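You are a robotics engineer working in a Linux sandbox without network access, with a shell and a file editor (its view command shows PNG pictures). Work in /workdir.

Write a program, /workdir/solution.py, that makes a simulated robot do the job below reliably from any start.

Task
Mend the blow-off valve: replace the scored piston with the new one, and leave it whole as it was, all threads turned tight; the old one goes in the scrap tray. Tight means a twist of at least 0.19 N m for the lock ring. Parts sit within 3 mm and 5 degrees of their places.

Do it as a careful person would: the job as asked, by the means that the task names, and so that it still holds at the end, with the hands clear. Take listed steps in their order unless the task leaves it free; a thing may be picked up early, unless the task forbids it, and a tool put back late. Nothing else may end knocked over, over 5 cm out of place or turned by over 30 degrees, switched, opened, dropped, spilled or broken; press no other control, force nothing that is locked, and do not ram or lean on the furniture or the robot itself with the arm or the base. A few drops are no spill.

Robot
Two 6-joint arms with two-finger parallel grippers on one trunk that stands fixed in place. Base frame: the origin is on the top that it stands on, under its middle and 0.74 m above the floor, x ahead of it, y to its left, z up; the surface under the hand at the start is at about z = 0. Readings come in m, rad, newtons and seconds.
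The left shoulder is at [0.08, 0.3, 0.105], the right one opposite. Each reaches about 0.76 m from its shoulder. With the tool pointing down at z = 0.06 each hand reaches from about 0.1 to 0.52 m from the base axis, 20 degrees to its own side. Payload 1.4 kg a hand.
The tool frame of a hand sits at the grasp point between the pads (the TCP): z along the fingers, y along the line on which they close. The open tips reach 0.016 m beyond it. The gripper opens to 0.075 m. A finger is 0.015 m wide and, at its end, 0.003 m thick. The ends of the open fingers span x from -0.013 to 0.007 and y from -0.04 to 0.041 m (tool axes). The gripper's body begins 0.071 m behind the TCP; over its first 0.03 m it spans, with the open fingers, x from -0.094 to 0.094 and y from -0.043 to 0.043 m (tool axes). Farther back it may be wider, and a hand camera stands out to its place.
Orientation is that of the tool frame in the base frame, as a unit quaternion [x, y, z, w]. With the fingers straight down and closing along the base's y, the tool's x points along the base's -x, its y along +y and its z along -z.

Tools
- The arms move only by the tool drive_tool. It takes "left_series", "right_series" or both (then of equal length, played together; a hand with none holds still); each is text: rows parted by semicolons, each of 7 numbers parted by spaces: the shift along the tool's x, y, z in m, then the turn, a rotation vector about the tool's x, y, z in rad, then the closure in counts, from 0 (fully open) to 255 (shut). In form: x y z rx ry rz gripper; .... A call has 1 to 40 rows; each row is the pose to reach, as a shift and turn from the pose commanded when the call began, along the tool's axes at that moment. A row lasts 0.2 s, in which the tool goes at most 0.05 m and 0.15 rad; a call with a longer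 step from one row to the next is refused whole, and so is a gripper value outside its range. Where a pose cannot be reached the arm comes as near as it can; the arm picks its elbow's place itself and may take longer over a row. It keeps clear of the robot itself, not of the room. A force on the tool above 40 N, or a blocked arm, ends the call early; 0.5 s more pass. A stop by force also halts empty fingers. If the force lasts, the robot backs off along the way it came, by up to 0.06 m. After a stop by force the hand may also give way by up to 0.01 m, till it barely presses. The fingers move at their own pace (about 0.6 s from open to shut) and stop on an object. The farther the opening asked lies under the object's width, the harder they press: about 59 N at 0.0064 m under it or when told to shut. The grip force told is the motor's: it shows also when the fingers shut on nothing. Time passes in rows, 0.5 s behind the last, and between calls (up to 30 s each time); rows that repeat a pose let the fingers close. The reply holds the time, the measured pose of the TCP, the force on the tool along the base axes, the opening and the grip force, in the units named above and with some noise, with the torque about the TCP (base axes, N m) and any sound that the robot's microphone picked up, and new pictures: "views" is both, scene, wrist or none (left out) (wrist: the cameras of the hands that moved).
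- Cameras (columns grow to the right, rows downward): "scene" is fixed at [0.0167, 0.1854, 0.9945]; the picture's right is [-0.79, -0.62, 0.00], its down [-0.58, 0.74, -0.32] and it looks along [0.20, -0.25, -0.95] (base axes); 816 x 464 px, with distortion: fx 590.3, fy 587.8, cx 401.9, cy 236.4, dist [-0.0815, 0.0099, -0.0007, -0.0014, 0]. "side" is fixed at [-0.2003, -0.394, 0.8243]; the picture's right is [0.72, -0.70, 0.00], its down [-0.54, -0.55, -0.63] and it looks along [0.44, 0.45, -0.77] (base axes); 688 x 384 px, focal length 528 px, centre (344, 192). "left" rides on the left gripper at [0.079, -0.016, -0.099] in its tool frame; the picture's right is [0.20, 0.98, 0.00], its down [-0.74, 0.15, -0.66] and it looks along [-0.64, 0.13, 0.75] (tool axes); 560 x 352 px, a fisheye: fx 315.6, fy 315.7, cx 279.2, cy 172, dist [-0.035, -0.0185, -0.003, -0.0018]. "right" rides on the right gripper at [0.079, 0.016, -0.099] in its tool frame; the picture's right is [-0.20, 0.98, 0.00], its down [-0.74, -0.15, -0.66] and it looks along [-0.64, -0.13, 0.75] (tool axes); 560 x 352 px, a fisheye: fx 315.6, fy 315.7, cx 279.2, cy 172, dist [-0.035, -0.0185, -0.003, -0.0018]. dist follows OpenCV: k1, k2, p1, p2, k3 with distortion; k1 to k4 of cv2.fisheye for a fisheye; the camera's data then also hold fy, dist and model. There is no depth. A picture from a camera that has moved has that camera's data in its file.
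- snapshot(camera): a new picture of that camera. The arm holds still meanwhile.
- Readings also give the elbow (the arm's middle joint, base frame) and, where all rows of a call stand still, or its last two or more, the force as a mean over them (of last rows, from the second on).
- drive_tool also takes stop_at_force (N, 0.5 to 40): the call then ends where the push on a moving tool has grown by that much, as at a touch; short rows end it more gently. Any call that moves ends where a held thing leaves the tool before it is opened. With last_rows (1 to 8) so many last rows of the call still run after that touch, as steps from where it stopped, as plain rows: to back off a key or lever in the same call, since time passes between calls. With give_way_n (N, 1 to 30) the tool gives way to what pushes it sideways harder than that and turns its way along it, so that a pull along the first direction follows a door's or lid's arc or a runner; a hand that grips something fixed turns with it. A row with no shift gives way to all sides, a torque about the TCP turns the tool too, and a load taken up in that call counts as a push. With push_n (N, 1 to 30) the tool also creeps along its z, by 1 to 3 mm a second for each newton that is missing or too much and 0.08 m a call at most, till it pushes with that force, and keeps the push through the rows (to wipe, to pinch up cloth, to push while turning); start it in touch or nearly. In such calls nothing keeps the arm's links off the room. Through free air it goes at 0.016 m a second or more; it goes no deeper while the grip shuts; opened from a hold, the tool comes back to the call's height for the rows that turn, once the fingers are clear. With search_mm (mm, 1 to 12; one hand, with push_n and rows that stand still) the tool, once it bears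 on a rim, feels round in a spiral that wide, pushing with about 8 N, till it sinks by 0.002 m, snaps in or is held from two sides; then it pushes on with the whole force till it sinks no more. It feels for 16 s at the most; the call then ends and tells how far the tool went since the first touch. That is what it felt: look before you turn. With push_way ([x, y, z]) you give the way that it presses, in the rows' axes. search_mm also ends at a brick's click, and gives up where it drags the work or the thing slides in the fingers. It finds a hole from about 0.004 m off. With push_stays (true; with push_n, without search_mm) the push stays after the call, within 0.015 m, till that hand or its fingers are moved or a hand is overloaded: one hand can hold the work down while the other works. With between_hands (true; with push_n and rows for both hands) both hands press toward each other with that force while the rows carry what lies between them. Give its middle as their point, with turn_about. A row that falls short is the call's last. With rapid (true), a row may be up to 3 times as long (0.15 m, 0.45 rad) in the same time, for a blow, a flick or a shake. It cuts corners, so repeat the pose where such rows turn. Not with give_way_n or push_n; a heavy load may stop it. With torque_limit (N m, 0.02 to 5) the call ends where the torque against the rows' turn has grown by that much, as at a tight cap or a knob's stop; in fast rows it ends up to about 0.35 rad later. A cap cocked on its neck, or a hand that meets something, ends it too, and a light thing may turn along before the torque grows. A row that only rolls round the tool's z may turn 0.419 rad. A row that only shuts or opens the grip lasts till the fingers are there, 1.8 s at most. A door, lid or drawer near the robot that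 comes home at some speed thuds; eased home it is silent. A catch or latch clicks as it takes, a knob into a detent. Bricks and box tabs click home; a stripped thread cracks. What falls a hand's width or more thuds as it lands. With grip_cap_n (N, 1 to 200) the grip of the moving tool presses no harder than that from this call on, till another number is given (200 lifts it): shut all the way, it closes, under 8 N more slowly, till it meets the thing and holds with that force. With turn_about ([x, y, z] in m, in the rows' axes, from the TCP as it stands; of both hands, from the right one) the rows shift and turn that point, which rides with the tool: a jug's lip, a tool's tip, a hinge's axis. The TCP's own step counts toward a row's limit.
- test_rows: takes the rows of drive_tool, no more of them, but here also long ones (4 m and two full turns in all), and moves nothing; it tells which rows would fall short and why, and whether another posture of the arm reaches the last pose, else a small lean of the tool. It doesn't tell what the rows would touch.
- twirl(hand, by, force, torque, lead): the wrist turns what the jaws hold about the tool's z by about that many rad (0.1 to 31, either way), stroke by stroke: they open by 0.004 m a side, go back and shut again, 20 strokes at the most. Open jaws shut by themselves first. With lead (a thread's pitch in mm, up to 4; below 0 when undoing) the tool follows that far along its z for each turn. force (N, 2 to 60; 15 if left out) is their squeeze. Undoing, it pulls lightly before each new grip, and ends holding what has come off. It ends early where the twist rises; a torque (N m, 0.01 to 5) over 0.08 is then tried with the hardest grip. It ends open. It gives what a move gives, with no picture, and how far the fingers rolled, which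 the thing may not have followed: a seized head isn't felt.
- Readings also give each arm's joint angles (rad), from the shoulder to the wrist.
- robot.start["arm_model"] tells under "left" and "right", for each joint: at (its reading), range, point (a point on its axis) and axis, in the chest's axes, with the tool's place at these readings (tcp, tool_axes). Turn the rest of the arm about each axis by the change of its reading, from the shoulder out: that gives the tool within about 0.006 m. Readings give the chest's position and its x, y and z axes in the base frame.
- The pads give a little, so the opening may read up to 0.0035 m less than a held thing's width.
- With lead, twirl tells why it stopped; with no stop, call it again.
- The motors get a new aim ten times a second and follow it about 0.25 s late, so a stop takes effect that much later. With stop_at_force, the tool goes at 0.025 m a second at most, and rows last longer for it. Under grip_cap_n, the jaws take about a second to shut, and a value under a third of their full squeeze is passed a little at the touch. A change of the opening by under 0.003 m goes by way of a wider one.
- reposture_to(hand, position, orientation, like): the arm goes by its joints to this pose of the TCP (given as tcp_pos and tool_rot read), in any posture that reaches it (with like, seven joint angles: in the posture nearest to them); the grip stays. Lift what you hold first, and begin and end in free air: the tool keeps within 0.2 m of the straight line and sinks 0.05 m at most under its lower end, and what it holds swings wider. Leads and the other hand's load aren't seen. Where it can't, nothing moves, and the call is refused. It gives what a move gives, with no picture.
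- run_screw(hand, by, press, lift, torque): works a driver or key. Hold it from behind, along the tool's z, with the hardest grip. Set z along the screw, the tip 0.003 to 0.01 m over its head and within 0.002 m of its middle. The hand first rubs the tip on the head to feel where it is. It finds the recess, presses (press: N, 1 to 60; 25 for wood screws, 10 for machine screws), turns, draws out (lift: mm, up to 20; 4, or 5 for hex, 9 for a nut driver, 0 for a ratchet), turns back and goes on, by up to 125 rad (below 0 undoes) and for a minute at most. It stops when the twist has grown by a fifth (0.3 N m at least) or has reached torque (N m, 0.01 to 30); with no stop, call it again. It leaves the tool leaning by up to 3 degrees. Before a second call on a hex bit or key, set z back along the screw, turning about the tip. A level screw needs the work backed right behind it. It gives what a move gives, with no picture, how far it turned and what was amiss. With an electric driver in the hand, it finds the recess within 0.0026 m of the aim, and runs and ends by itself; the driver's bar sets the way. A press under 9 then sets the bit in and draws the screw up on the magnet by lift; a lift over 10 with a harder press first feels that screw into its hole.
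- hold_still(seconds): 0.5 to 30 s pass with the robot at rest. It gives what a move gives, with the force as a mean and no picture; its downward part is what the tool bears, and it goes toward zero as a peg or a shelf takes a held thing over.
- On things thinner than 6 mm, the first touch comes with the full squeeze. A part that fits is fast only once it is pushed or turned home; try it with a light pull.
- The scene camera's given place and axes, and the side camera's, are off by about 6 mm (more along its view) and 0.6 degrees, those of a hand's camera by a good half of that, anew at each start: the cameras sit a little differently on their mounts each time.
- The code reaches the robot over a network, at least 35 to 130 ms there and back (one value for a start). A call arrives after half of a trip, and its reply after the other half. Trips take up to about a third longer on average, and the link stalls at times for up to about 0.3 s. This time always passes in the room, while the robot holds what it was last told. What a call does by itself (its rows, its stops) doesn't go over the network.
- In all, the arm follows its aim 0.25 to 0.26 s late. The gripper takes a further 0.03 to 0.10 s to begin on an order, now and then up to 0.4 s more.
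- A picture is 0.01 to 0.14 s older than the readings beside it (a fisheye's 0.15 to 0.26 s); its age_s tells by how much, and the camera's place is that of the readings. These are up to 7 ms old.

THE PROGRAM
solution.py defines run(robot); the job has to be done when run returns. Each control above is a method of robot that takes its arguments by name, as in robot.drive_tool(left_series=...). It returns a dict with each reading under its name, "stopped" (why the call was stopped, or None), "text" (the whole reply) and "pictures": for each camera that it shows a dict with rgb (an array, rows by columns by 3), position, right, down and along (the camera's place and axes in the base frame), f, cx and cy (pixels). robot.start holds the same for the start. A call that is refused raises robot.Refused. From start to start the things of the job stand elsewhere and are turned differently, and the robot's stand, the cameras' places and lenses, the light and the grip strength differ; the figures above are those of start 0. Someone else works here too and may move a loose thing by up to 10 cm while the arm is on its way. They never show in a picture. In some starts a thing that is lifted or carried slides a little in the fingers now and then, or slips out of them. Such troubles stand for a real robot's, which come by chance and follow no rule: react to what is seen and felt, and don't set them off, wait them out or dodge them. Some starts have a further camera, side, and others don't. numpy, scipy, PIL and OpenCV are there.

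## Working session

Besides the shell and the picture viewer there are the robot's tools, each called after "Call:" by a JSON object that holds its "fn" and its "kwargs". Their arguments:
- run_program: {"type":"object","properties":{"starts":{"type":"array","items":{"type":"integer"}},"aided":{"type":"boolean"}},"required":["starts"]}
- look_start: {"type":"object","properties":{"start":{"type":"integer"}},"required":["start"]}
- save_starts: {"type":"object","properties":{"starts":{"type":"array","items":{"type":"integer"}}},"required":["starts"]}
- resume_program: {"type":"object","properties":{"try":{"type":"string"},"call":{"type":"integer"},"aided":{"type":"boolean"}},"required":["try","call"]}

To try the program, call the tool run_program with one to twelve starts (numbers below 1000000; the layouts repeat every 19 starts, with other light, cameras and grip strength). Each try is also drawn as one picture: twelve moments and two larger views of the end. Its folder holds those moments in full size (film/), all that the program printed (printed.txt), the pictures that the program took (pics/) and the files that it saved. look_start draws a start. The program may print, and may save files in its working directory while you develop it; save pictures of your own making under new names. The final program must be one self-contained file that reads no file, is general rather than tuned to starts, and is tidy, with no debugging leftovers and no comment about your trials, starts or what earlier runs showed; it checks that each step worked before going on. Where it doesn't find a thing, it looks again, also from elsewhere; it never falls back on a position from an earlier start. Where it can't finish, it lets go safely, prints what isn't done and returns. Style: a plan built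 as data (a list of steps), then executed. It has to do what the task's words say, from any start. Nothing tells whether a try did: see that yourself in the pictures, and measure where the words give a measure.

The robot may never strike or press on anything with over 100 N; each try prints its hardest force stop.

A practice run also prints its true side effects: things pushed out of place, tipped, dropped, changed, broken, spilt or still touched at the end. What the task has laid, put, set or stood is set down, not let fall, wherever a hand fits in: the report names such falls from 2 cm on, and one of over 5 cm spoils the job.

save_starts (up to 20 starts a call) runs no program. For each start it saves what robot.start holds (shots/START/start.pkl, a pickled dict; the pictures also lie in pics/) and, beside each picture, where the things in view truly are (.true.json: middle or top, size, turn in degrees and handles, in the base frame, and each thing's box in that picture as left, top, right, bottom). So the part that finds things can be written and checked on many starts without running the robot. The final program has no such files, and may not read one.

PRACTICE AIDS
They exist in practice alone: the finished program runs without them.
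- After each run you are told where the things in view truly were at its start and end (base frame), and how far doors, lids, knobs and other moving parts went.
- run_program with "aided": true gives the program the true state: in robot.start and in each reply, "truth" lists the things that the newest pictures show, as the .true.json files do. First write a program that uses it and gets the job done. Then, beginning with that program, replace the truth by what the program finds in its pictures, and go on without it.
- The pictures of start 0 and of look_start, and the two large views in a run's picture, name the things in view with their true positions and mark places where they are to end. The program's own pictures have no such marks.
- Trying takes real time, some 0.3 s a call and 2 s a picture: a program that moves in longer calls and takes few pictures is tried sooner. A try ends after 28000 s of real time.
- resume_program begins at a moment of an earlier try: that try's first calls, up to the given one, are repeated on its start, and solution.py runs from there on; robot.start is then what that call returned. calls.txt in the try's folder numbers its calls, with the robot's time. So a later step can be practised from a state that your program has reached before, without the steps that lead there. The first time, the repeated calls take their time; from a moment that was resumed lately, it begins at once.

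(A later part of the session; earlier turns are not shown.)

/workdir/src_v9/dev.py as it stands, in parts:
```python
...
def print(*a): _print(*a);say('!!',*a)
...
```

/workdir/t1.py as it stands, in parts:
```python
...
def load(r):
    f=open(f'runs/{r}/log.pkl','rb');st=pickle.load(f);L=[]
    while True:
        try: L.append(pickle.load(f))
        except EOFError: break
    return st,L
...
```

```bash
cd /workdir && cat src/d_hand.py src/e_room.py
```

```text
# ---------------------------------------------------------------- one arm with its hand

OPEN = 0.075
BENT_ELBOW = 0.46
BALL = np.array([np.cos(b) * heading(a) + np.sin(b) * UP for a in np.arange(8) * np.pi / 4 for b in (-1.2, -0.6, 0, 0.6)])
# Outlines of the finger next to the camera and of the other one: x, outward from the pad, z (mm).
FINGERS = np.array([
    [[5.3, 24.8, -51.0], [5.45, 7.66, -10.2], [5.4, 2.7, 17.66], [4.84, 0, 16.74], [-11.45, 0, 11.25], [-31.67, 0, -26.58]],
    [[5.88, 24.41, -51.22], [6.17, 7.1, -10.61], [6.3, 2.2, 16.12], [5.26, 0, 16.4], [-6.63, 0, 15.95], [-33.95, 0, -20.16]],
])


class Chain:
    """Forward and inverse kinematics from the robot's arm model."""

    def __init__(self, model, chest):
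        used = norm(model["axis"], axis=1) > 0.5
        self.used = used
        self.rest = np.array(model["at"])[used]
        self.low, self.high = np.array(model["range"])[used].T
        self.low[2] = BENT_ELBOW
        self.points = carry(chest, np.array(model["point"])[used])
        self.axes = np.array(model["axis"])[used] @ chest[:3, :3].T
        self.axes /= norm(self.axes, axis=1, keepdims=True)
        self.tool = chest @ pose(model["tcp"], Rotation.from_matrix(np.array(model["tool_axes"]).T).as_matrix())

    def forward(self, q):
        """The tool's pose and its Jacobian."""
        T, axes, points = np.eye(4), [], []
        for angle, axis, point in zip(q - self.rest, self.axes, self.points):
            axes.append(T[:3, :3] @ axis)
            points.append(carry(T, point))
            R = turn(angle * axis)
            T = T @ pose(point - R @ point, R)
        T = T @ self.tool
        return T, np.c_[np.cross(axes, T[:3, 3] - np.array(points)), axes].T

    def inverse(self, target):
        """Joint angles for a pose, their limits ignored; None where it is out of reach."""
        q = self.rest.copy()
        offset = target[:2, 3] - self.points[0, :2]
        bearing = np.arctan2(offset[1], offset[0])
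        q[0] = bearing * self.axes[0, 2]
        q[5] = wrap(yaw_of(target) - bearing) * self.axes[5, 2]
        for _ in range(40):
            T, J = self.forward(q)
            miss = gap(target, T)
            if norm(miss) < 1e-5:
                return q
            step = np.linalg.solve(J.T @ J + 1e-5 * np.eye(6), J.T @ miss)
            q = q + step * min(1, 0.4 / abs(step).max())
        return None


class Hand:
    """Moves in true poses. What the motors read is corrected by joint offsets and a shift,
    both learnt from the camera's fixes on the valve, and by what the last fix left over."""

    OFFSET_SPREAD = np.r_[np.array([2, 0.4, 0.4, 3.5, 2.5, 2.5]) * DEG, 0.015, 0.008, 0.008]
    JIGGLE = np.array([1, 1, -1, 1, 1, -1]) * 0.001
    MOST_SAG = np.array([0.003, 0.003, 0.006, 0.01, 0.01, 0.01])
    FIX_SPREAD = np.r_[np.array([0.7, 0.7, 0.7]) * MM, np.array([0.2, 0.2, 0.25]) * DEG]

    def __init__(self, link, name):
        self.link, self.name = link, name
        self.side = 1 if name == "left" else -1
        state = link.state
        chest = pose(state["chest position"], np.array(state["chest axes"]).T)
        self.chain = Chain(state["arm_model"][name], chest)
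        self.base = self.chain.points[0] * [1, 1, 0]
        self.mount = inv(self.read()) @ View(state["pictures"][name]).T
        self.closure, self.aim, self.sag = 0, self.read(), np.zeros(6)
        self.offsets, self.leftover = np.zeros(9), np.zeros(6)
        self.information = np.diag(self.OFFSET_SPREAD ** -2)
        self.evidence = np.zeros(9)
        self._learn(self.read(), np.array([0.012, 0.012, 0.006, 1, 1, 1]))

    # ---- readings

    def reading(self, key):
        return self.link.state[f"{self.name}_{key}"]

    @property
    def width(self):
        return self.reading("width")

    @property
    def empty(self):
        return self.closure < 255 or self.width < 0.003

    @property
    def joints(self):
        return np.array(self.reading("joint angles"))[self.chain.used]

    def read(self):
        return pose(self.reading("tcp_pos"), Rotation.from_quat(self.reading("tool_rot")).as_matrix())

    def _modelled(self):
        q = self.joints
        bend = self.chain.forward(q + self.offsets[:6])[0] @ inv(self.chain.forward(q)[0])
        return shifted(bend @ self.read(), self.offsets[6:])

    @property
    def T(self):
        """Where the tool truly is, as far as is known."""
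        return nudge(self._modelled(), self.leftover)

    def _learn(self, true, spread):
        H = np.c_[self.chain.forward(self.joints + self.offsets[:6])[1], np.eye(6)[:, :3]]
        seen = gap(true, self._modelled()) + H @ self.offsets
        self.information += H.T / spread ** 2 @ H
        self.evidence += H.T / spread ** 2 @ seen
        self.offsets = np.linalg.solve(self.information, self.evidence)

    def fix(self, true, spread=0.0):
        self._learn(true, np.hypot(self.FIX_SPREAD, spread))
        self.leftover = gap(true, self._modelled())

    def joints_for(self, target):
        q = self.chain.inverse(shifted(nudge(target, -self.leftover), -self.offsets[6:]))
        return None if q is None else q - self.offsets[:6]

    def slack(self, q):
        """How far (rad) each joint may still go, both as it reads and as it truly stands."""
        if q is None:
            return np.full(6, -0.1)
        both = np.array([q, q + self.offsets[:6]])
        return np.minimum(both - self.chain.low, self.chain.high - both).min(0) - 0.04

    def radius(self, T):
        return norm(T[:2, 3] - self.base[:2])

    def bearing(self, point):
        return np.arctan2(point[1] - self.base[1], point[0] - self.base[0])

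    def hull(self, poses, opening):
        """Points on the outside of the hand at some poses, and of the motor that stands out from its wrist."""
        half = opening / MM / 2
        fingers = [[x, side * y, z] for z, back, thick in ((16, -8, 3), (0, -20, 6), (-20, -35, 12), (-40, -60, 21), (-65, -94, 28))
                   for x in np.linspace(6, back, 4) for y in (half, half + thick) for side in (1, -1)]
        body = [[x, y, z] for x in (6, -44, -94) for y in (-45, 0, 45) for z in (-71, -100)]
        wrist = [[r * np.cos(a) - 44, r * np.sin(a), z] for r, z in ((35, -140), (70, -200), (70, -240)) for a in np.arange(8) * np.pi / 4]
        camera = [[x, y * self.side, z] for x in (60, 97) for y in (-34, -16, 3) for z in (-85, -120)]
        points = [carry(T, np.array(fingers + body + wrist + camera) * MM) for T in poses]
        for T in poses:
            joint = carry(T, [-0.044, 0, -0.16])
            outward = np.cross(np.cross(heading(self.bearing(joint)), UP), T[:3, 2])
            points.append(joint + 0.07 * outward / norm(outward) + 0.035 * BALL)
        return np.vstack(points)

    # ---- camera

    def _finger(self, which, outline):
        sign = (1 - 2 * which) * -self.side
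        outline = np.array(outline) * MM
        return outline * [1, sign, 1] + [0, sign * self.width / 2, 0]

    def find_mount(self):
        """Finds where the camera sits on the hand from the outlines of the open fingers."""
        view = self.link.picture(self.name).placed(self.mount)
        outlines = [self._finger(which, outline) for which, outline in enumerate(FINGERS)]
        P, D = joined(line(a, b, count, 0.12) for points in outlines for a, b, count in zip(points, points[1:], (14, 8, 2, 4, 20)))
        start = search_edges(view, P, D, 24, zooms=(0.94, 0.97, 1, 1.03, 1.06))
        start = pose(carry(start, P.mean(0)) - P.mean(0))
        T, support, _ = fit_edges(view, lambda T: (carry(T, P), D @ T[:3, :3].T), start, np.eye(4),
                                  [0.004] * 3 + [0.2 * DEG] * 3, blurs=(5, 3, 2, 1.2, 0.7, 0.5))
        if support > 0.6:
            self.mount = inv(T) @ self.mount
        return support > 0.6

    def look(self):
        view = self.link.picture(self.name).placed(self.mount)
        covered = np.zeros(view.hidden.shape, np.uint8)
        for which, finger in enumerate(FINGERS):
            for inner in [*finger[4:], [-58, 0, -70]], [[6, 0, -70]]:
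                points = self._finger(which, [[6, 28, -75], [6, 27, -56], *finger[:4], *inner, [6, 0, -85]])
                border = np.vstack([line(a, b, 5, 0)[0] for a, b in zip(points, np.roll(points, -1, 0))])
                cv2.fillPoly(covered, [np.round(view.project(border)).astype(np.int32)], 1)
        covered[int(view.project([0.03, 0, -0.062])[1]):] = 1
        view.hidden = cv2.dilate(covered, np.ones((7, 7), np.uint8)) > 0
        return view.placed(self.T @ self.mount)

    # ---- motion

    def _series(self, poses):
        rows = [" ".join(f"{x:.5f}" for x in gap(T, np.eye(4))) + f" {self.closure}" for T in poses]
        return {f"{self.name}_series": ";".join(rows)}

    def reaches(self, target):
        """Whether the robot lets the hand go to a pose, a little nearer its base and up, without meeting itself."""
        if min(self.radius(target), self.radius(target @ pose(-0.2 * UP))) > 0.18:
            return True
        bearing = self.bearing(target[:3, 3])
        way = [downward(self.base + 0.22 * heading(a) + 0.12 * UP, a) for a in np.linspace(self.bearing(self.aim[:3, 3]), bearing, 4)]
        way += [shifted(target, out * heading(bearing) + z * UP) for out, z in ((0.07, 0), (-0.008, 0), (-0.008, 0.03))]
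        return "fall short" not in self.link.call("test_rows", **self._series([inv(self.aim) @ self._as_read(T) for T in way]))["text"]

    def rows(self, poses, **options):
        """Plays poses given relative to the present command."""
        reply = self.link.call("drive_tool", **self._series(poses), **options)
        stop = reply["stopped"] or "out of reach" in reply["text"] and f"the {self.name} hand fell short"
        self.aim = self.read() if stop else self.aim @ poses[-1]
        if stop:
            raise Mishap(stop)
        if self.closure == 255 and self.empty:
            raise Mishap("the fingers have shut on nothing")

    def _as_read(self, target):
        """The pose to command for a true one. Where wrist or elbow go no farther, the hand goes
        lower if it is close to the arm's base; else its tips swing outward."""
        outward = np.cross(heading(self.bearing(target[:3, 3])), UP)
        relief = np.r_[0, 0, -0.25, 0, 0, 0] if self.radius(target) < 0.16 else np.r_[0, 0, 0, outward]
        for _ in range(25):
            q = self.joints_for(target)
            lack = -self.slack(q)[2:4].min()
            if lack <= 0:
                return nudge(self.chain.forward(q)[0], self.sag)
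            target = nudge(target, min(lack + 0.003, 0.05) * relief)
        raise Mishap(f"the {self.name} hand cannot reach {np.round(target[:3, 3], 2)}")

    def follow(self, targets, step=0.025, jiggle=False):
        """Commands a line through true poses, on from the last command. A jiggle at its end
        shakes the joints out of their friction, so that they land where they are told."""
        path = [self.aim]
        for target in targets:
            start, way = path[-1], gap(self._as_read(target), path[-1])
            count = int(max(1, np.ceil(norm(way[:3]) / step), np.ceil(norm(way[3:]) / 0.14)))
            path += [nudge(start, way * (i + 1) / count) for i in range(count)]
        end = path[-1]
        if jiggle:
            q = self.chain.inverse(end)
            path += [self.chain.forward(q + swing * self.JIGGLE)[0] for swing in (16, -12, 8, -4)]
        path = path[1:] + [end]
        for first in range(0, len(path), 40):
            self.rows([inv(self.aim) @ T for T in path[first:first + 40]])

    def settle(self, *targets, within=1.5 * MM, **options):
        """Lands on the last target, in free air. What the arm sags under its command is made up for."""
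        for _ in range(3):
            self.follow(targets, jiggle=True, **options)
            targets, miss = targets[-1:], gap(targets[-1], self.T)
            self.sag = np.clip(0.2 * self.sag + 0.8 * gap(self.aim, self.read()), -self.MOST_SAG, self.MOST_SAG)
            if norm(miss[:2]) < within and abs(miss[2]) < 1.5 * within:
                return True
        return False

    def jaws(self, width, **options):
        self.closure = int(np.clip(round(255 * (1 - width / OPEN)), 0, 255))
        self.rows([np.eye(4)], **options)


class Link:
    """The robot, with its newest readings."""

    def __init__(self, robot):
        self.robot, self.state = robot, dict(robot.start)

    def call(self, name, **arguments):
        try:
            reply = getattr(self.robot, name)(**arguments)
        except self.robot.Refused as refusal:
            raise Mishap(str(refusal))
        self.state.update({key: value for key, value in reply.items() if key != "pictures"})
        return reply

    def picture(self, camera):
        return View(self.call("snapshot", camera=camera)["pictures"][camera])


# ---------------------------------------------------------------- what stands where

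class Block:
    """An obstacle: a box whose upright edges are rounded outward by `radius`."""

    def __init__(self, T, half, radius=0.0):
        self.inverse, self.half, self.radius = inv(T), np.array(half), radius

    def distance(self, points):
        q = abs(carry(self.inverse, points)) - self.half
        across = norm(np.maximum(q[..., :2], 0), axis=-1) + np.minimum(q[..., :2].max(-1), 0) - self.radius
        return np.hypot(np.maximum(across, 0), np.maximum(q[..., 2], 0)) + np.minimum(np.maximum(across, q[..., 2]), 0)


def post(point, radius, height):
    return Block(pose([point[0], point[1], 0]), (0, 0, height), radius)


class Bench:
    """Where things were last seen."""

    LEAFLET_LEAN, LEAFLET_HEIGHT = 27 * DEG, 0.3

    def __init__(self, bases):
        self.bases = bases
        self.valve = self.tray = self.leaflet = None
        self.stack = [OLD_PISTON, SPRING, SEAT, DOME, RING]
        self.loose = {}
        self.strayed = {}       # the parts that had to be sought, with the places that they were missed at

    @property
    def axis(self):
        return self.valve[:3, 3]

    @property
    def shape(self):
        return WHOLE if RING in self.stack else BODY

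    @property
    def top(self):
        return max([0.062] + [part.home + part.height for part in self.stack])

    def spot(self, view, part, guess, close=False):
        """Notes where a loose part rests. One that has strayed may have landed any way up."""
        doubt = 0.0 if close else 1.0 if part in self.strayed else 0.72
        T = find_again(view, part, guess, self.bodies(but=part), doubt)
        if T is None:
            self.strayed.setdefault(part, []).extend([] if close else [part.foot(guess)])
            raise Mishap(f"the {part.name} is not where it should be")
        self.loose[part] = T
        return T

    def aligned(self, view):
        """A fixed camera's picture, shifted so that it shows the valve where that is known to stand."""
        if self.valve is None:
            return view
        T, support, _ = fit_valve(view, self.shape, self.valve, 30, self.bodies())
        return view.placed(shifted(view.T, (self.axis - T[:3, 3]) * (support > 0.55)))

    def seek(self, view, part):
        """Where a picture shows a part on the table, or None. Things of its tint are hidden, as they would merge with it."""
        alike = [(other.shape, T) for other, T in self.loose.items() if other.tint == part.tint]
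        for shape, T in alike + [(PLATE, self.valve)] * (part.tint == "dark"):
            view.hide(all_edges(view, shape, T)[0])
        return find_part(view, part, lambda point: self.may_rest(part, point), self.bodies())

    def on_valve(self, part, lift=0.0):
        return shifted(self.valve, (part.home + lift) * UP)

    def bodies(self, but=None):
        return ([(part.shape, self.on_valve(part)) for part in self.stack if part is not but]
                + [(part.shape, T) for part, T in self.loose.items() if part is not but])

    def fixtures(self, but=()):
        blocks = [post((0, 0), 0.055, 0.08), post((0, 0), 0.04, 0.6)] + [post(base, 0.045, 0.15) for base in self.bases]
        if self.valve is not None:
            blocks.append(Block(self.valve, (0.05, 0.065, 0.016)))
            if "valve" not in but:
                blocks += [post(self.axis, 0.029, self.top), Block(self.valve, (0.053, 0.017, 0.05))]
        if self.tray is not None and "tray" not in but:
            blocks.append(Block(self.tray, (0.066, 0.051, 0.03)))
        if self.leaflet is not None:
            a, b = self.leaflet
            R = turn(np.arctan2(a[0] - b[0], b[1] - a[1]) * UP) @ turn([0, self.LEAFLET_LEAN, 0])
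            face = pose(np.r_[(a + b) / 2, 0], R) @ pose([0.1, 0, 0])
            blocks.append(Block(face, (0.1, norm(a - b) / 2, self.LEAFLET_HEIGHT)))
        return blocks

    def obstacles(self, but=()):
        return (self.fixtures(but) + [Block(pose(base), (0.04, 0.105, 0.012)) for base in self.bases]
                + [Block(T @ pose(part.height / 2 * UP), (0, 0, part.height / 2), part.radius)
                   for part, T in self.loose.items() if part not in but])

    def may_rest(self, part, point):
        """Whether a part is to be sought at a point: where the hands work, nothing known stands
        and it has not been sought in vain twice already."""
        return (point[0] > -0.02 and min(norm(point - base) for base in self.bases) < 0.56
                and all(block.distance(point) > 0 for block in self.fixtures(["tray"] * (part is OLD_PISTON)))
                and all(norm((point - other.foot(T))[:2]) > 0.022 for other, T in self.loose.items())
                and sum(norm((point - miss)[:2]) < 0.02 for miss in self.strayed.get(part, [])) < 2)

    def in_tray(self, part):
        return part in self.loose and Block(self.tray, (0.055, 0.04, 0.03)).distance(part.foot(self.loose[part])) < 0

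    def clearance(self, points, but=()):
        return min(block.distance(points).min() for block in self.obstacles(but))
```

```bash
cd /workdir && sed -n 28,400p src/a_geom.py; cat src/b_shapes.py
```

```text
class Mishap(Trouble):
    """A step did not work, but may after a fresh look."""


# ---------------------------------------------------------------- poses (4 x 4 matrices)

def pose(p=(0, 0, 0), R=np.eye(3)):
    T = np.eye(4)
    T[:3, :3], T[:3, 3] = R, p
    return T


def turn(vector):
    return cv2.Rodrigues(np.asarray(vector, float))[0]


def carry(T, points):
    return np.asarray(points) @ T[:3, :3].T + T[:3, 3]


def nudge(T, step):
    """T shifted by step[:3] and turned about its own origin by step[3:]."""
    return pose(T[:3, 3] + step[:3], turn(step[3:]) @ T[:3, :3])


def gap(A, B):
    """The nudge that takes B to A."""
    return np.r_[A[:3, 3] - B[:3, 3], Rotation.from_matrix(A[:3, :3] @ B[:3, :3].T).as_rotvec()]


def shifted(T, shift):
    return pose(T[:3, 3] + shift, T[:3, :3])


def at_height(T, z):
    return pose([T[0, 3], T[1, 3], z], T[:3, :3])


def heading(yaw):
    return np.array([np.cos(yaw), np.sin(yaw), 0.0])


def downward(p, yaw, lean=0.0):
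    """Fingers down at p, the hand camera looking along yaw; lean swings the tips that way."""
    return pose(p, turn(yaw * UP) @ turn([0, -lean, 0]) @ UPRIGHT)


def yaw_of(T):
    return np.arctan2(-T[0, 1], T[1, 1])


def tilt_of(T):
    return np.arccos(np.clip(T[2, 2], -1, 1))


def quarters(T):
    """0 for a thing that stands, 1 if it lies on its side, 2 if it is upside down."""
    return int(round(tilt_of(T) / (np.pi / 2)))


def top_way(T):
    """Where the top of a lying thing points."""
    return np.arctan2(T[1, 2], T[0, 2])


def wrap(angle):
    return (angle + np.pi) % (2 * np.pi) - np.pi


# ---------------------------------------------------------------- pictures

class View:
    """A picture with its camera; `hidden` marks the pixels that are to be ignored."""

    RIM = 200

    def __init__(self, data):
        axes = np.array([data["right"], data["down"], data["along"]], float).T
        self.T = pose(data["position"], Rotation.from_matrix(axes).as_matrix())
        self.focal = np.array([data["f"], data.get("fy", data["f"])], float)
        self.centre = np.array([data["cx"], data["cy"]], float)
        self.fisheye = data.get("model") == "fisheye"
        self.k = np.array(data.get("dist", [0] * 5), float)
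        self.rgb = np.asarray(data["rgb"])
        self.image = cv2.GaussianBlur(self.rgb.astype(np.float32), (0, 0), 0.7)
        self.size = np.array(self.rgb.shape[1::-1])
        self.hidden = np.zeros(self.rgb.shape[:2], bool)

    @property
    def eye(self):
        return self.T[:3, 3]

    @cached_property
    def edge_maps(self):
        """For each of twelve directions, how clear an edge across it is at each pixel; with a blank rim."""
        image = cv2.GaussianBlur(self.rgb.astype(np.float32), (0, 0), 1.3)
        level = 8 * (image.mean(2, keepdims=True) + 25)
        gx, gy = cv2.Sobel(image, -1, 1, 0) / level, cv2.Sobel(image, -1, 0, 1) / level
        xx, xy, yy = (gx * gx).sum(2), (gx * gy).sum(2), (gy * gy).sum(2)
        maps, blank = [], 0.15
        for a in np.arange(12) * np.pi / 12:
            c, s = np.cos(a), np.sin(a)
            square = np.clip(xx * c * c + 2 * xy * c * s + yy * s * s, 0, xx + yy)
            match = np.clip((np.sqrt(square) - 1.5 * np.sqrt(xx + yy - square)) / 0.1, 0, 1)
            match[self.hidden] = blank
            maps.append(np.pad(match, self.RIM, constant_values=blank))
        return maps

    def placed(self, T):
        view = copy.copy(self)
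        view.T = T
        return view

    def hide(self, points):
        """Ignores what lies within the outline of some points, if they are all ahead of the camera."""
        if ((points - self.eye) @ self.T[:3, 2]).min() > 0.02:
            covered = np.zeros(self.hidden.shape, np.uint8)
            cv2.fillConvexPoly(covered, cv2.convexHull(np.round(self.project(points)).astype(np.int32)), 1)
            self.hidden = self.hidden | (cv2.dilate(covered, None) > 0)

    def _bend(self, t):
        k, s = self.k, t * t
        return 1 + s * (k[0] + s * (k[1] + s * (k[2] + s * k[3])))

    def _warp(self, m):
        k, x, y = self.k, m[..., 0], m[..., 1]
        s = np.minimum(x * x + y * y, 1.5)
        g = s * (k[0] + s * (k[1] + s * k[4]))
        return np.stack([x * g + 2 * k[2] * x * y + k[3] * (s + 2 * x * x),
                         y * g + 2 * k[3] * x * y + k[2] * (s + 2 * y * y)], -1)

    def project(self, points):
        q = (np.asarray(points, float) - self.eye) @ self.T[:3, :3]
        if self.fisheye:
            r = np.hypot(q[..., 0], q[..., 1]) + 1e-12
            t = np.minimum(np.arctan2(r, q[..., 2]), 1.4)
            m = q[..., :2] * (t * self._bend(t) / r)[..., None]
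        else:
            m = q[..., :2] / q[..., 2:]
            m = m + self._warp(m)
        return m * self.focal + self.centre

    def rays(self, pixels):
        m = (np.asarray(pixels, float) - self.centre) / self.focal
        if self.fisheye:
            t = d = norm(m, axis=-1, keepdims=True) + 1e-12
            for _ in range(12):
                t = np.minimum(d / self._bend(t), 1.4)
            q = np.concatenate([m * np.sin(t) / d, np.cos(t)], -1)
        else:
            n = m
            for _ in range(8):
                n = m - self._warp(n)
            q = np.concatenate([n, np.ones_like(n[..., :1])], -1)
        return q / norm(q, axis=-1, keepdims=True) @ self.T[:3, :3].T

    def on_level(self, pixels, z):
        rays = self.rays(pixels)
        return self.eye + rays * (z - self.eye[2]) / rays[..., 2:]

    def shows(self, points, margin=5):
        uv = np.round(self.project(points)).astype(int)
        inside = ((uv >= margin) & (uv < self.size - margin)).all(-1)
        uv = np.clip(uv, 0, self.size - 1)
        return inside & ~self.hidden[uv[..., 1], uv[..., 0]]

    def sample(self, image, pixels):
        q = np.asarray(pixels, np.float32)
        return cv2.remap(image, q[..., 0], q[..., 1], cv2.INTER_CUBIC, borderMode=cv2.BORDER_REPLICATE)


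# ---------------------------------------------------------------- solids, by their visible edges

class Slab:
    """A flat box round the z axis (mm)."""

    def __init__(self, half_x, half_y, low, high, count, levels):
        self.half = np.array([half_x, half_y]) * MM
        self.low, self.high = low * MM, high * MM
        self.count, self.levels = count, np.array(levels) * MM

    def holds(self, P):
        return ((abs(P[..., :2]) < self.half - 0.3 * MM).all(-1)
                & (P[..., 2] < self.high - 0.3 * MM) & (P[..., 2] > self.low - MM))

    def edges(self, eye):
        corners = np.array([[1, 1], [-1, 1], [-1, -1], [1, -1]]) * self.half
        for z in self.levels:
            for a, b in zip(corners, np.roll(corners, -1, 0)):
                yield line(np.r_[a, z], np.r_[b, z], self.count, 0.04)


class Turned:
    """A solid of revolution (mm). Outline rows, bottom up: radius, height, edge points on that
    circle. `bore` is the radius of a hole through it, `marks` are further visible circles."""

    def __init__(self, outline, bore=0.0, marks=(), at=(0, 0), flank=8):
        self.outline = np.array(outline, float) * [MM, MM, 1]
        self.circles = np.array([*outline, *marks], float) * [MM, MM, 1]
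        self.bore, self.at, self.flank = bore * MM, np.r_[at, 0] * MM, flank

    def holds(self, P):
        P = P - self.at
        r, play = np.hypot(P[..., 0], P[..., 1]), 0.2 * MM
        heights = self.outline[:, 1] + 1e-7 * np.arange(len(self.outline))
        wall = np.minimum(*(np.interp(P[..., 2] + d, heights, self.outline[:, 0], 0, 0) for d in (play, -play)))
        return (r < wall - play) & (r >= self.bore + play * (self.bore > 0))

    def edges(self, eye):
        eye = eye - self.at
        facing, away = np.arctan2(eye[1], eye[0]), max(np.hypot(eye[0], eye[1]), 1e-6)
        for r, z, count in self.circles:
            if count:
                a = facing + np.arange(count) * 2 * np.pi / count
                yield (np.c_[r * np.cos(a), r * np.sin(a), 0 * a + z] + self.at,
                       np.c_[-np.sin(a), np.cos(a), 0 * a])
        for (r0, z0, _), (r1, z1, _) in zip(self.outline, self.outline[1:]):
            if self.flank and z1 - z0 > 4.5 * MM:
                side = np.arccos(np.clip((r0 + (r1 - r0) * (eye[2] - z0) / (z1 - z0)) / away, -1, 1))
                for u in heading(facing + side), heading(facing - side):
                    yield line(self.at + r0 * u + z0 * UP, self.at + r1 * u + z1 * UP, self.flank, 0.12)


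class Horn:
    """The valve's outlet, on either side of it: it only hides other edges."""

    def holds(self, P):
        return (abs(abs(P[..., 0]) - 38 * MM) < 15 * MM) & (np.hypot(P[..., 1], P[..., 2] - 32 * MM) < 17 * MM)

    def edges(self, eye):
        return []


def line(a, b, count, inset):
    t = np.linspace(inset, 1 - inset, count)[:, None]
    return a + (b - a) * t, np.tile((b - a) / norm(b - a), (count, 1))


def joined(edges):
    """The points of several edges, and their directions."""
    return [np.vstack(column) for column in zip(*edges)]


SIGHT_STEPS = np.r_[np.arange(0.8, 16, 0.8), np.arange(16, 150, 3)] * MM


def all_edges(view, shape, T):
    P, D = joined(edge for solid in shape for edge in solid.edges(carry(inv(T), view.eye)))
    return carry(T, P), D @ T[:3, :3].T


def in_sight(view, points, bodies):
    toward = view.eye - points
    toward /= norm(toward, axis=1, keepdims=True)
    lines = points[:, None] + toward[:, None] * SIGHT_STEPS[:, None]
    free = np.ones(len(points), bool)
    for shape, T in bodies:
        local = carry(inv(T), lines)
        for solid in shape:
            free &= ~solid.holds(local).any(1)
    return free


def visible_edges(view, shape, T, others=()):
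    P, D = all_edges(view, shape, T)
    keep = view.shows(P) & in_sight(view, P, [(shape, T), *others])
    return P[keep], D[keep]


# ---------------------------------------------------------------- fitting edges to a picture

def edge_normals(view, P, D):
    uv = view.project(P)
    along = view.project(P + 1e-4 * D) - uv
    along /= norm(along, axis=1, keepdims=True) + 1e-12
    return uv, np.c_[-along[:, 1], along[:, 0]]


def edge_candidates(view, uv, normals, reach):
    """Offsets along each normal, and how clear an edge lies there (0 to 1)."""
    s = np.arange(-reach - 1, reach + 1.01, 0.5)
    across = uv[:, None] + normals[:, None] * s[:, None]
    along = np.c_[normals[:, 1], -normals[:, 0]][:, None]
    profile = sum(view.sample(view.image, across + k * along) for k in (-1, 0, 1)) / 3
    slope = norm(profile[:, 2:] - profile[:, :-2], axis=2)
    a, b, c = slope[:, :-2], slope[:, 1:-1], slope[:, 2:]
    peak = (b > a) & (b >= c)
    offsets = s[2:-2] + 0.25 * peak * (a - c) / np.minimum(a - 2 * b + c, -1e-6)
    contrast = b / (profile[:, 2:-2].mean(2) + 25)
    return offsets, peak * np.clip((contrast - 0.04) / 0.16, 0, 1)


def nearest_edges(offsets, clarity, expected, blur):
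    weights = clarity * np.exp(-0.5 * ((offsets - expected[:, None]) / blur) ** 2)
    total = weights.sum(1)
    return (weights * offsets).sum(1) / (total + 1e-9), total / (total + 0.15)


def edge_jacobian(view, P, uv, normals, origin):
    g = np.stack([((view.project(P + 1e-5 * e) - uv) * normals).sum(1) / 1e-5 for e in np.eye(3)], 1)
    return np.c_[g, np.cross(P - origin, g)]


def fit_edges(view, edges_at, start, expected, spread, blurs=(4, 2.5, 1.5, 0.9, 0.7)):
    """Refines the pose `start` of a thing that is expected at `expected`, give or take `spread`.
    Returns the pose, the share of its edges that the picture bears out, and the information."""
    T, prior = start, np.diag(np.asarray(spread, float) ** -2)
    for blur in blurs:
        P, D = edges_at(T)
        if len(P) < 12:
            return T, 0.0, np.zeros((6, 6))
        uv, normals = edge_normals(view, P, D)
        offsets, clarity = edge_candidates(view, uv, normals, np.ceil(2.5 * blur))
        J = edge_jacobian(view, P, uv, normals, T[:3, 3])
        step, pull = np.zeros(6), prior @ gap(expected, T)
        for _ in range(4):
            target, support = nearest_edges(offsets, clarity, J @ step, blur)
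            weighted = J.T * support / (1.5 * blur) ** 2
            step = np.linalg.solve(weighted @ J + prior, weighted @ target + pull)
        T = nudge(T, step)
    return T, support.mean(), weighted @ J


def search_edges(view, P, D, reach, turns=(0,), zooms=(1,)):
    """The rigid motion that slides edges over the picture to where they match it best."""
    middle = P.mean(0)
    ray = middle - view.eye
    best = (-1.0,)
    for angle in turns:
        R = turn(angle * ray / norm(ray))
        for zoom in zooms:
            M = pose(view.eye + ray / zoom - R @ middle, R)
            uv, normals = edge_normals(view, carry(M, P), D @ R.T)
            kinds = np.round(np.arctan2(normals[:, 1], normals[:, 0]) * 12 / np.pi).astype(int) % 12
            uv = np.clip(np.round(uv).astype(int) + view.RIM - reach, 0, view.size + 2 * (view.RIM - reach) - 1)
            votes = sum(view.edge_maps[k][v:v + 2 * reach + 1:2, u:u + 2 * reach + 1:2] for (u, v), k in zip(uv, kinds))
            row, column = np.unravel_index(votes.argmax(), votes.shape)
            if votes[row, column] > best[0]:
                best = votes[row, column], M, 2 * np.array([column, row]) - reach
    _, M, slide = best
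    uv = view.project(middle)
    R = turn(np.cross(view.rays(uv), view.rays(uv + slide)))
    return pose(view.eye - R @ view.eye, R) @ M


def fit_shape(view, shape, expected, spread, others=(), reach=0, turns=(0,), zooms=(1,), start=None, **options):
    start = expected if start is None else start
    if reach:
        P, D = all_edges(view, shape, start)
        keep = in_sight(view, P, [(shape, start), *others])
        if keep.sum() >= 12:
            start = search_edges(view, P[keep], D[keep], reach, turns, zooms) @ start
    return fit_edges(view, lambda T: visible_edges(view, shape, T, others), start, expected, spread, **options)
```

```bash
cd /workdir && cat exp17.py; sed -n 81,200p src/dev.py; cat mk.sh; python3 - <<'E'
import pickle,glob
f=open(sorted(glob.glob('runs/033_start2015/log.pkl'))[0],'rb'); pickle.load(f)
seen=0
try:
  while seen<2:
    n,name,kw,r,p=pickle.load(f)
    for t in r.get('truth',[]):
        if t.get('tilt',0)>60 and 'leaf' not in t['name']: print(n,t); seen+=1;break
except EOFError: pass
E
nproc
```

```text
_travel=Job.travel;_todo={};_rng=[None]
def travel(job,target,but=()):
    hand,b,part=job.hand,job.bench,job.held
    if part in _todo and (('valve' in but)==_todo[part]) and abs(job.lean)<0.1:
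        height=max(CRUISE,b.top+0.012+job.overhang)
        a,e=[downward(T[:3,3]*[1,1,0]+height*UP,yaw_of(T)) for T in (hand.T,target)]
        mids=[M for f in _rng[0].uniform(0,1,30) for M in [nudge(a,f*gap(e,a))] if norm(M[:2,3]-b.axis[:2])>0.065 and hand.radius(M)>0.17]
        if mids:
            del _todo[part];mid=mids[0];hand.follow([a,mid])
            say('DROP',part.name,'from',(hand.T[:3,3]-b.axis)*1e3)
            hand.closure=int(255*(1-(hand.width+0.006)/OPEN))
            try: hand.follow([nudge(mid,0.02*gap(e,a)/norm(gap(e,a)[:3]))])
            except Mishap: pass
            hand.jaws(0);raise Mishap('dropped')
    return _travel(job,target,but)
Job.travel=travel
@guarded
def run(robot):
    job=fresh(robot);play(job,0,1)
    _rng[0]=rng=np.random.default_rng(int(job.bench.axis[0]*1e6))
    _todo.update({p:bool(rng.integers(2)) for p in (RING,DOME,SEAT,SPRING)});_todo[OLD_PISTON]=False;_todo[NEW_PISTON]=True
    if rng.integers(2):
        del _todo[OLD_PISTON];sd=Job.set_down;once=[rng.choice([0.04,0.09])]
        def set_down(job,point,in_tray=False):
            if in_tray and once:
                b=job.bench;d=once.pop()*heading(np.pi/2*np.sign(b.tray[1,3]-b.axis[1])+rng.uniform(-1,1));say('DROP (none) tray belief moved by',d*1e3)
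                b.tray=shifted(b.tray,d);point=point+d
            return sd(job,point,in_tray)
        Job.set_down=set_down
    for i in range(1,12):
        try: play(job,i,i+1)
        except Trouble as t:
            print('FAILED',PLAN[i][0],PLAN[i][1].name,t);return
for _n in ('train','take_off','lower_in','set_down','pick_up','park','touch_down','release','grip','recover','locate','tighten','free_hand'):
    if hasattr(Job,_n): _wrap(Job,_n,before=lambda j,*a,_n=_n,**k:say('--',_n,*[x.name for x in a if isinstance(x,(Part,Hand))]))
def play(job,first=0,last=99):
    for i,(name,*args) in list(enumerate(PLAN))[first:last]:
        keep(job,i);say('==',i,name,*[a.name for a in args],'real %.0f cpu %.0f'%(_time.time()-_t0,_time.process_time()))
        carry_out(job,name,*args)
    keep(job,min(last,len(PLAN)));say('== end real %.0f cpu %.0f'%(_time.time()-_t0,_time.process_time()))
def fresh(robot):
    _J[0]=Job(Rec(robot));return _J[0]
def guarded(f):
    def run(robot):
        try: f(robot)
        except Exception: say(_tb.format_exc());print(_tb.format_exc()[-100:])
    return run
cat src/[a-z]_*.py src/dev.py ${1:-exp.py} > solution.py
189 {'name': 'valve dome', 'centre': [0.282, 0.31, 0.02], 'size': [0.045, 0.045, 0.063], 'yaw': -41.0, 'tilt': 96, 'foot_top_z': [-0.01, 0.05]}
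190 {'name': 'valve dome', 'centre': [0.282, 0.31, 0.02], 'size': [0.045, 0.045, 0.063], 'yaw': -41.0, 'tilt': 96, 'foot_top_z': [-0.01, 0.05]}
2
```

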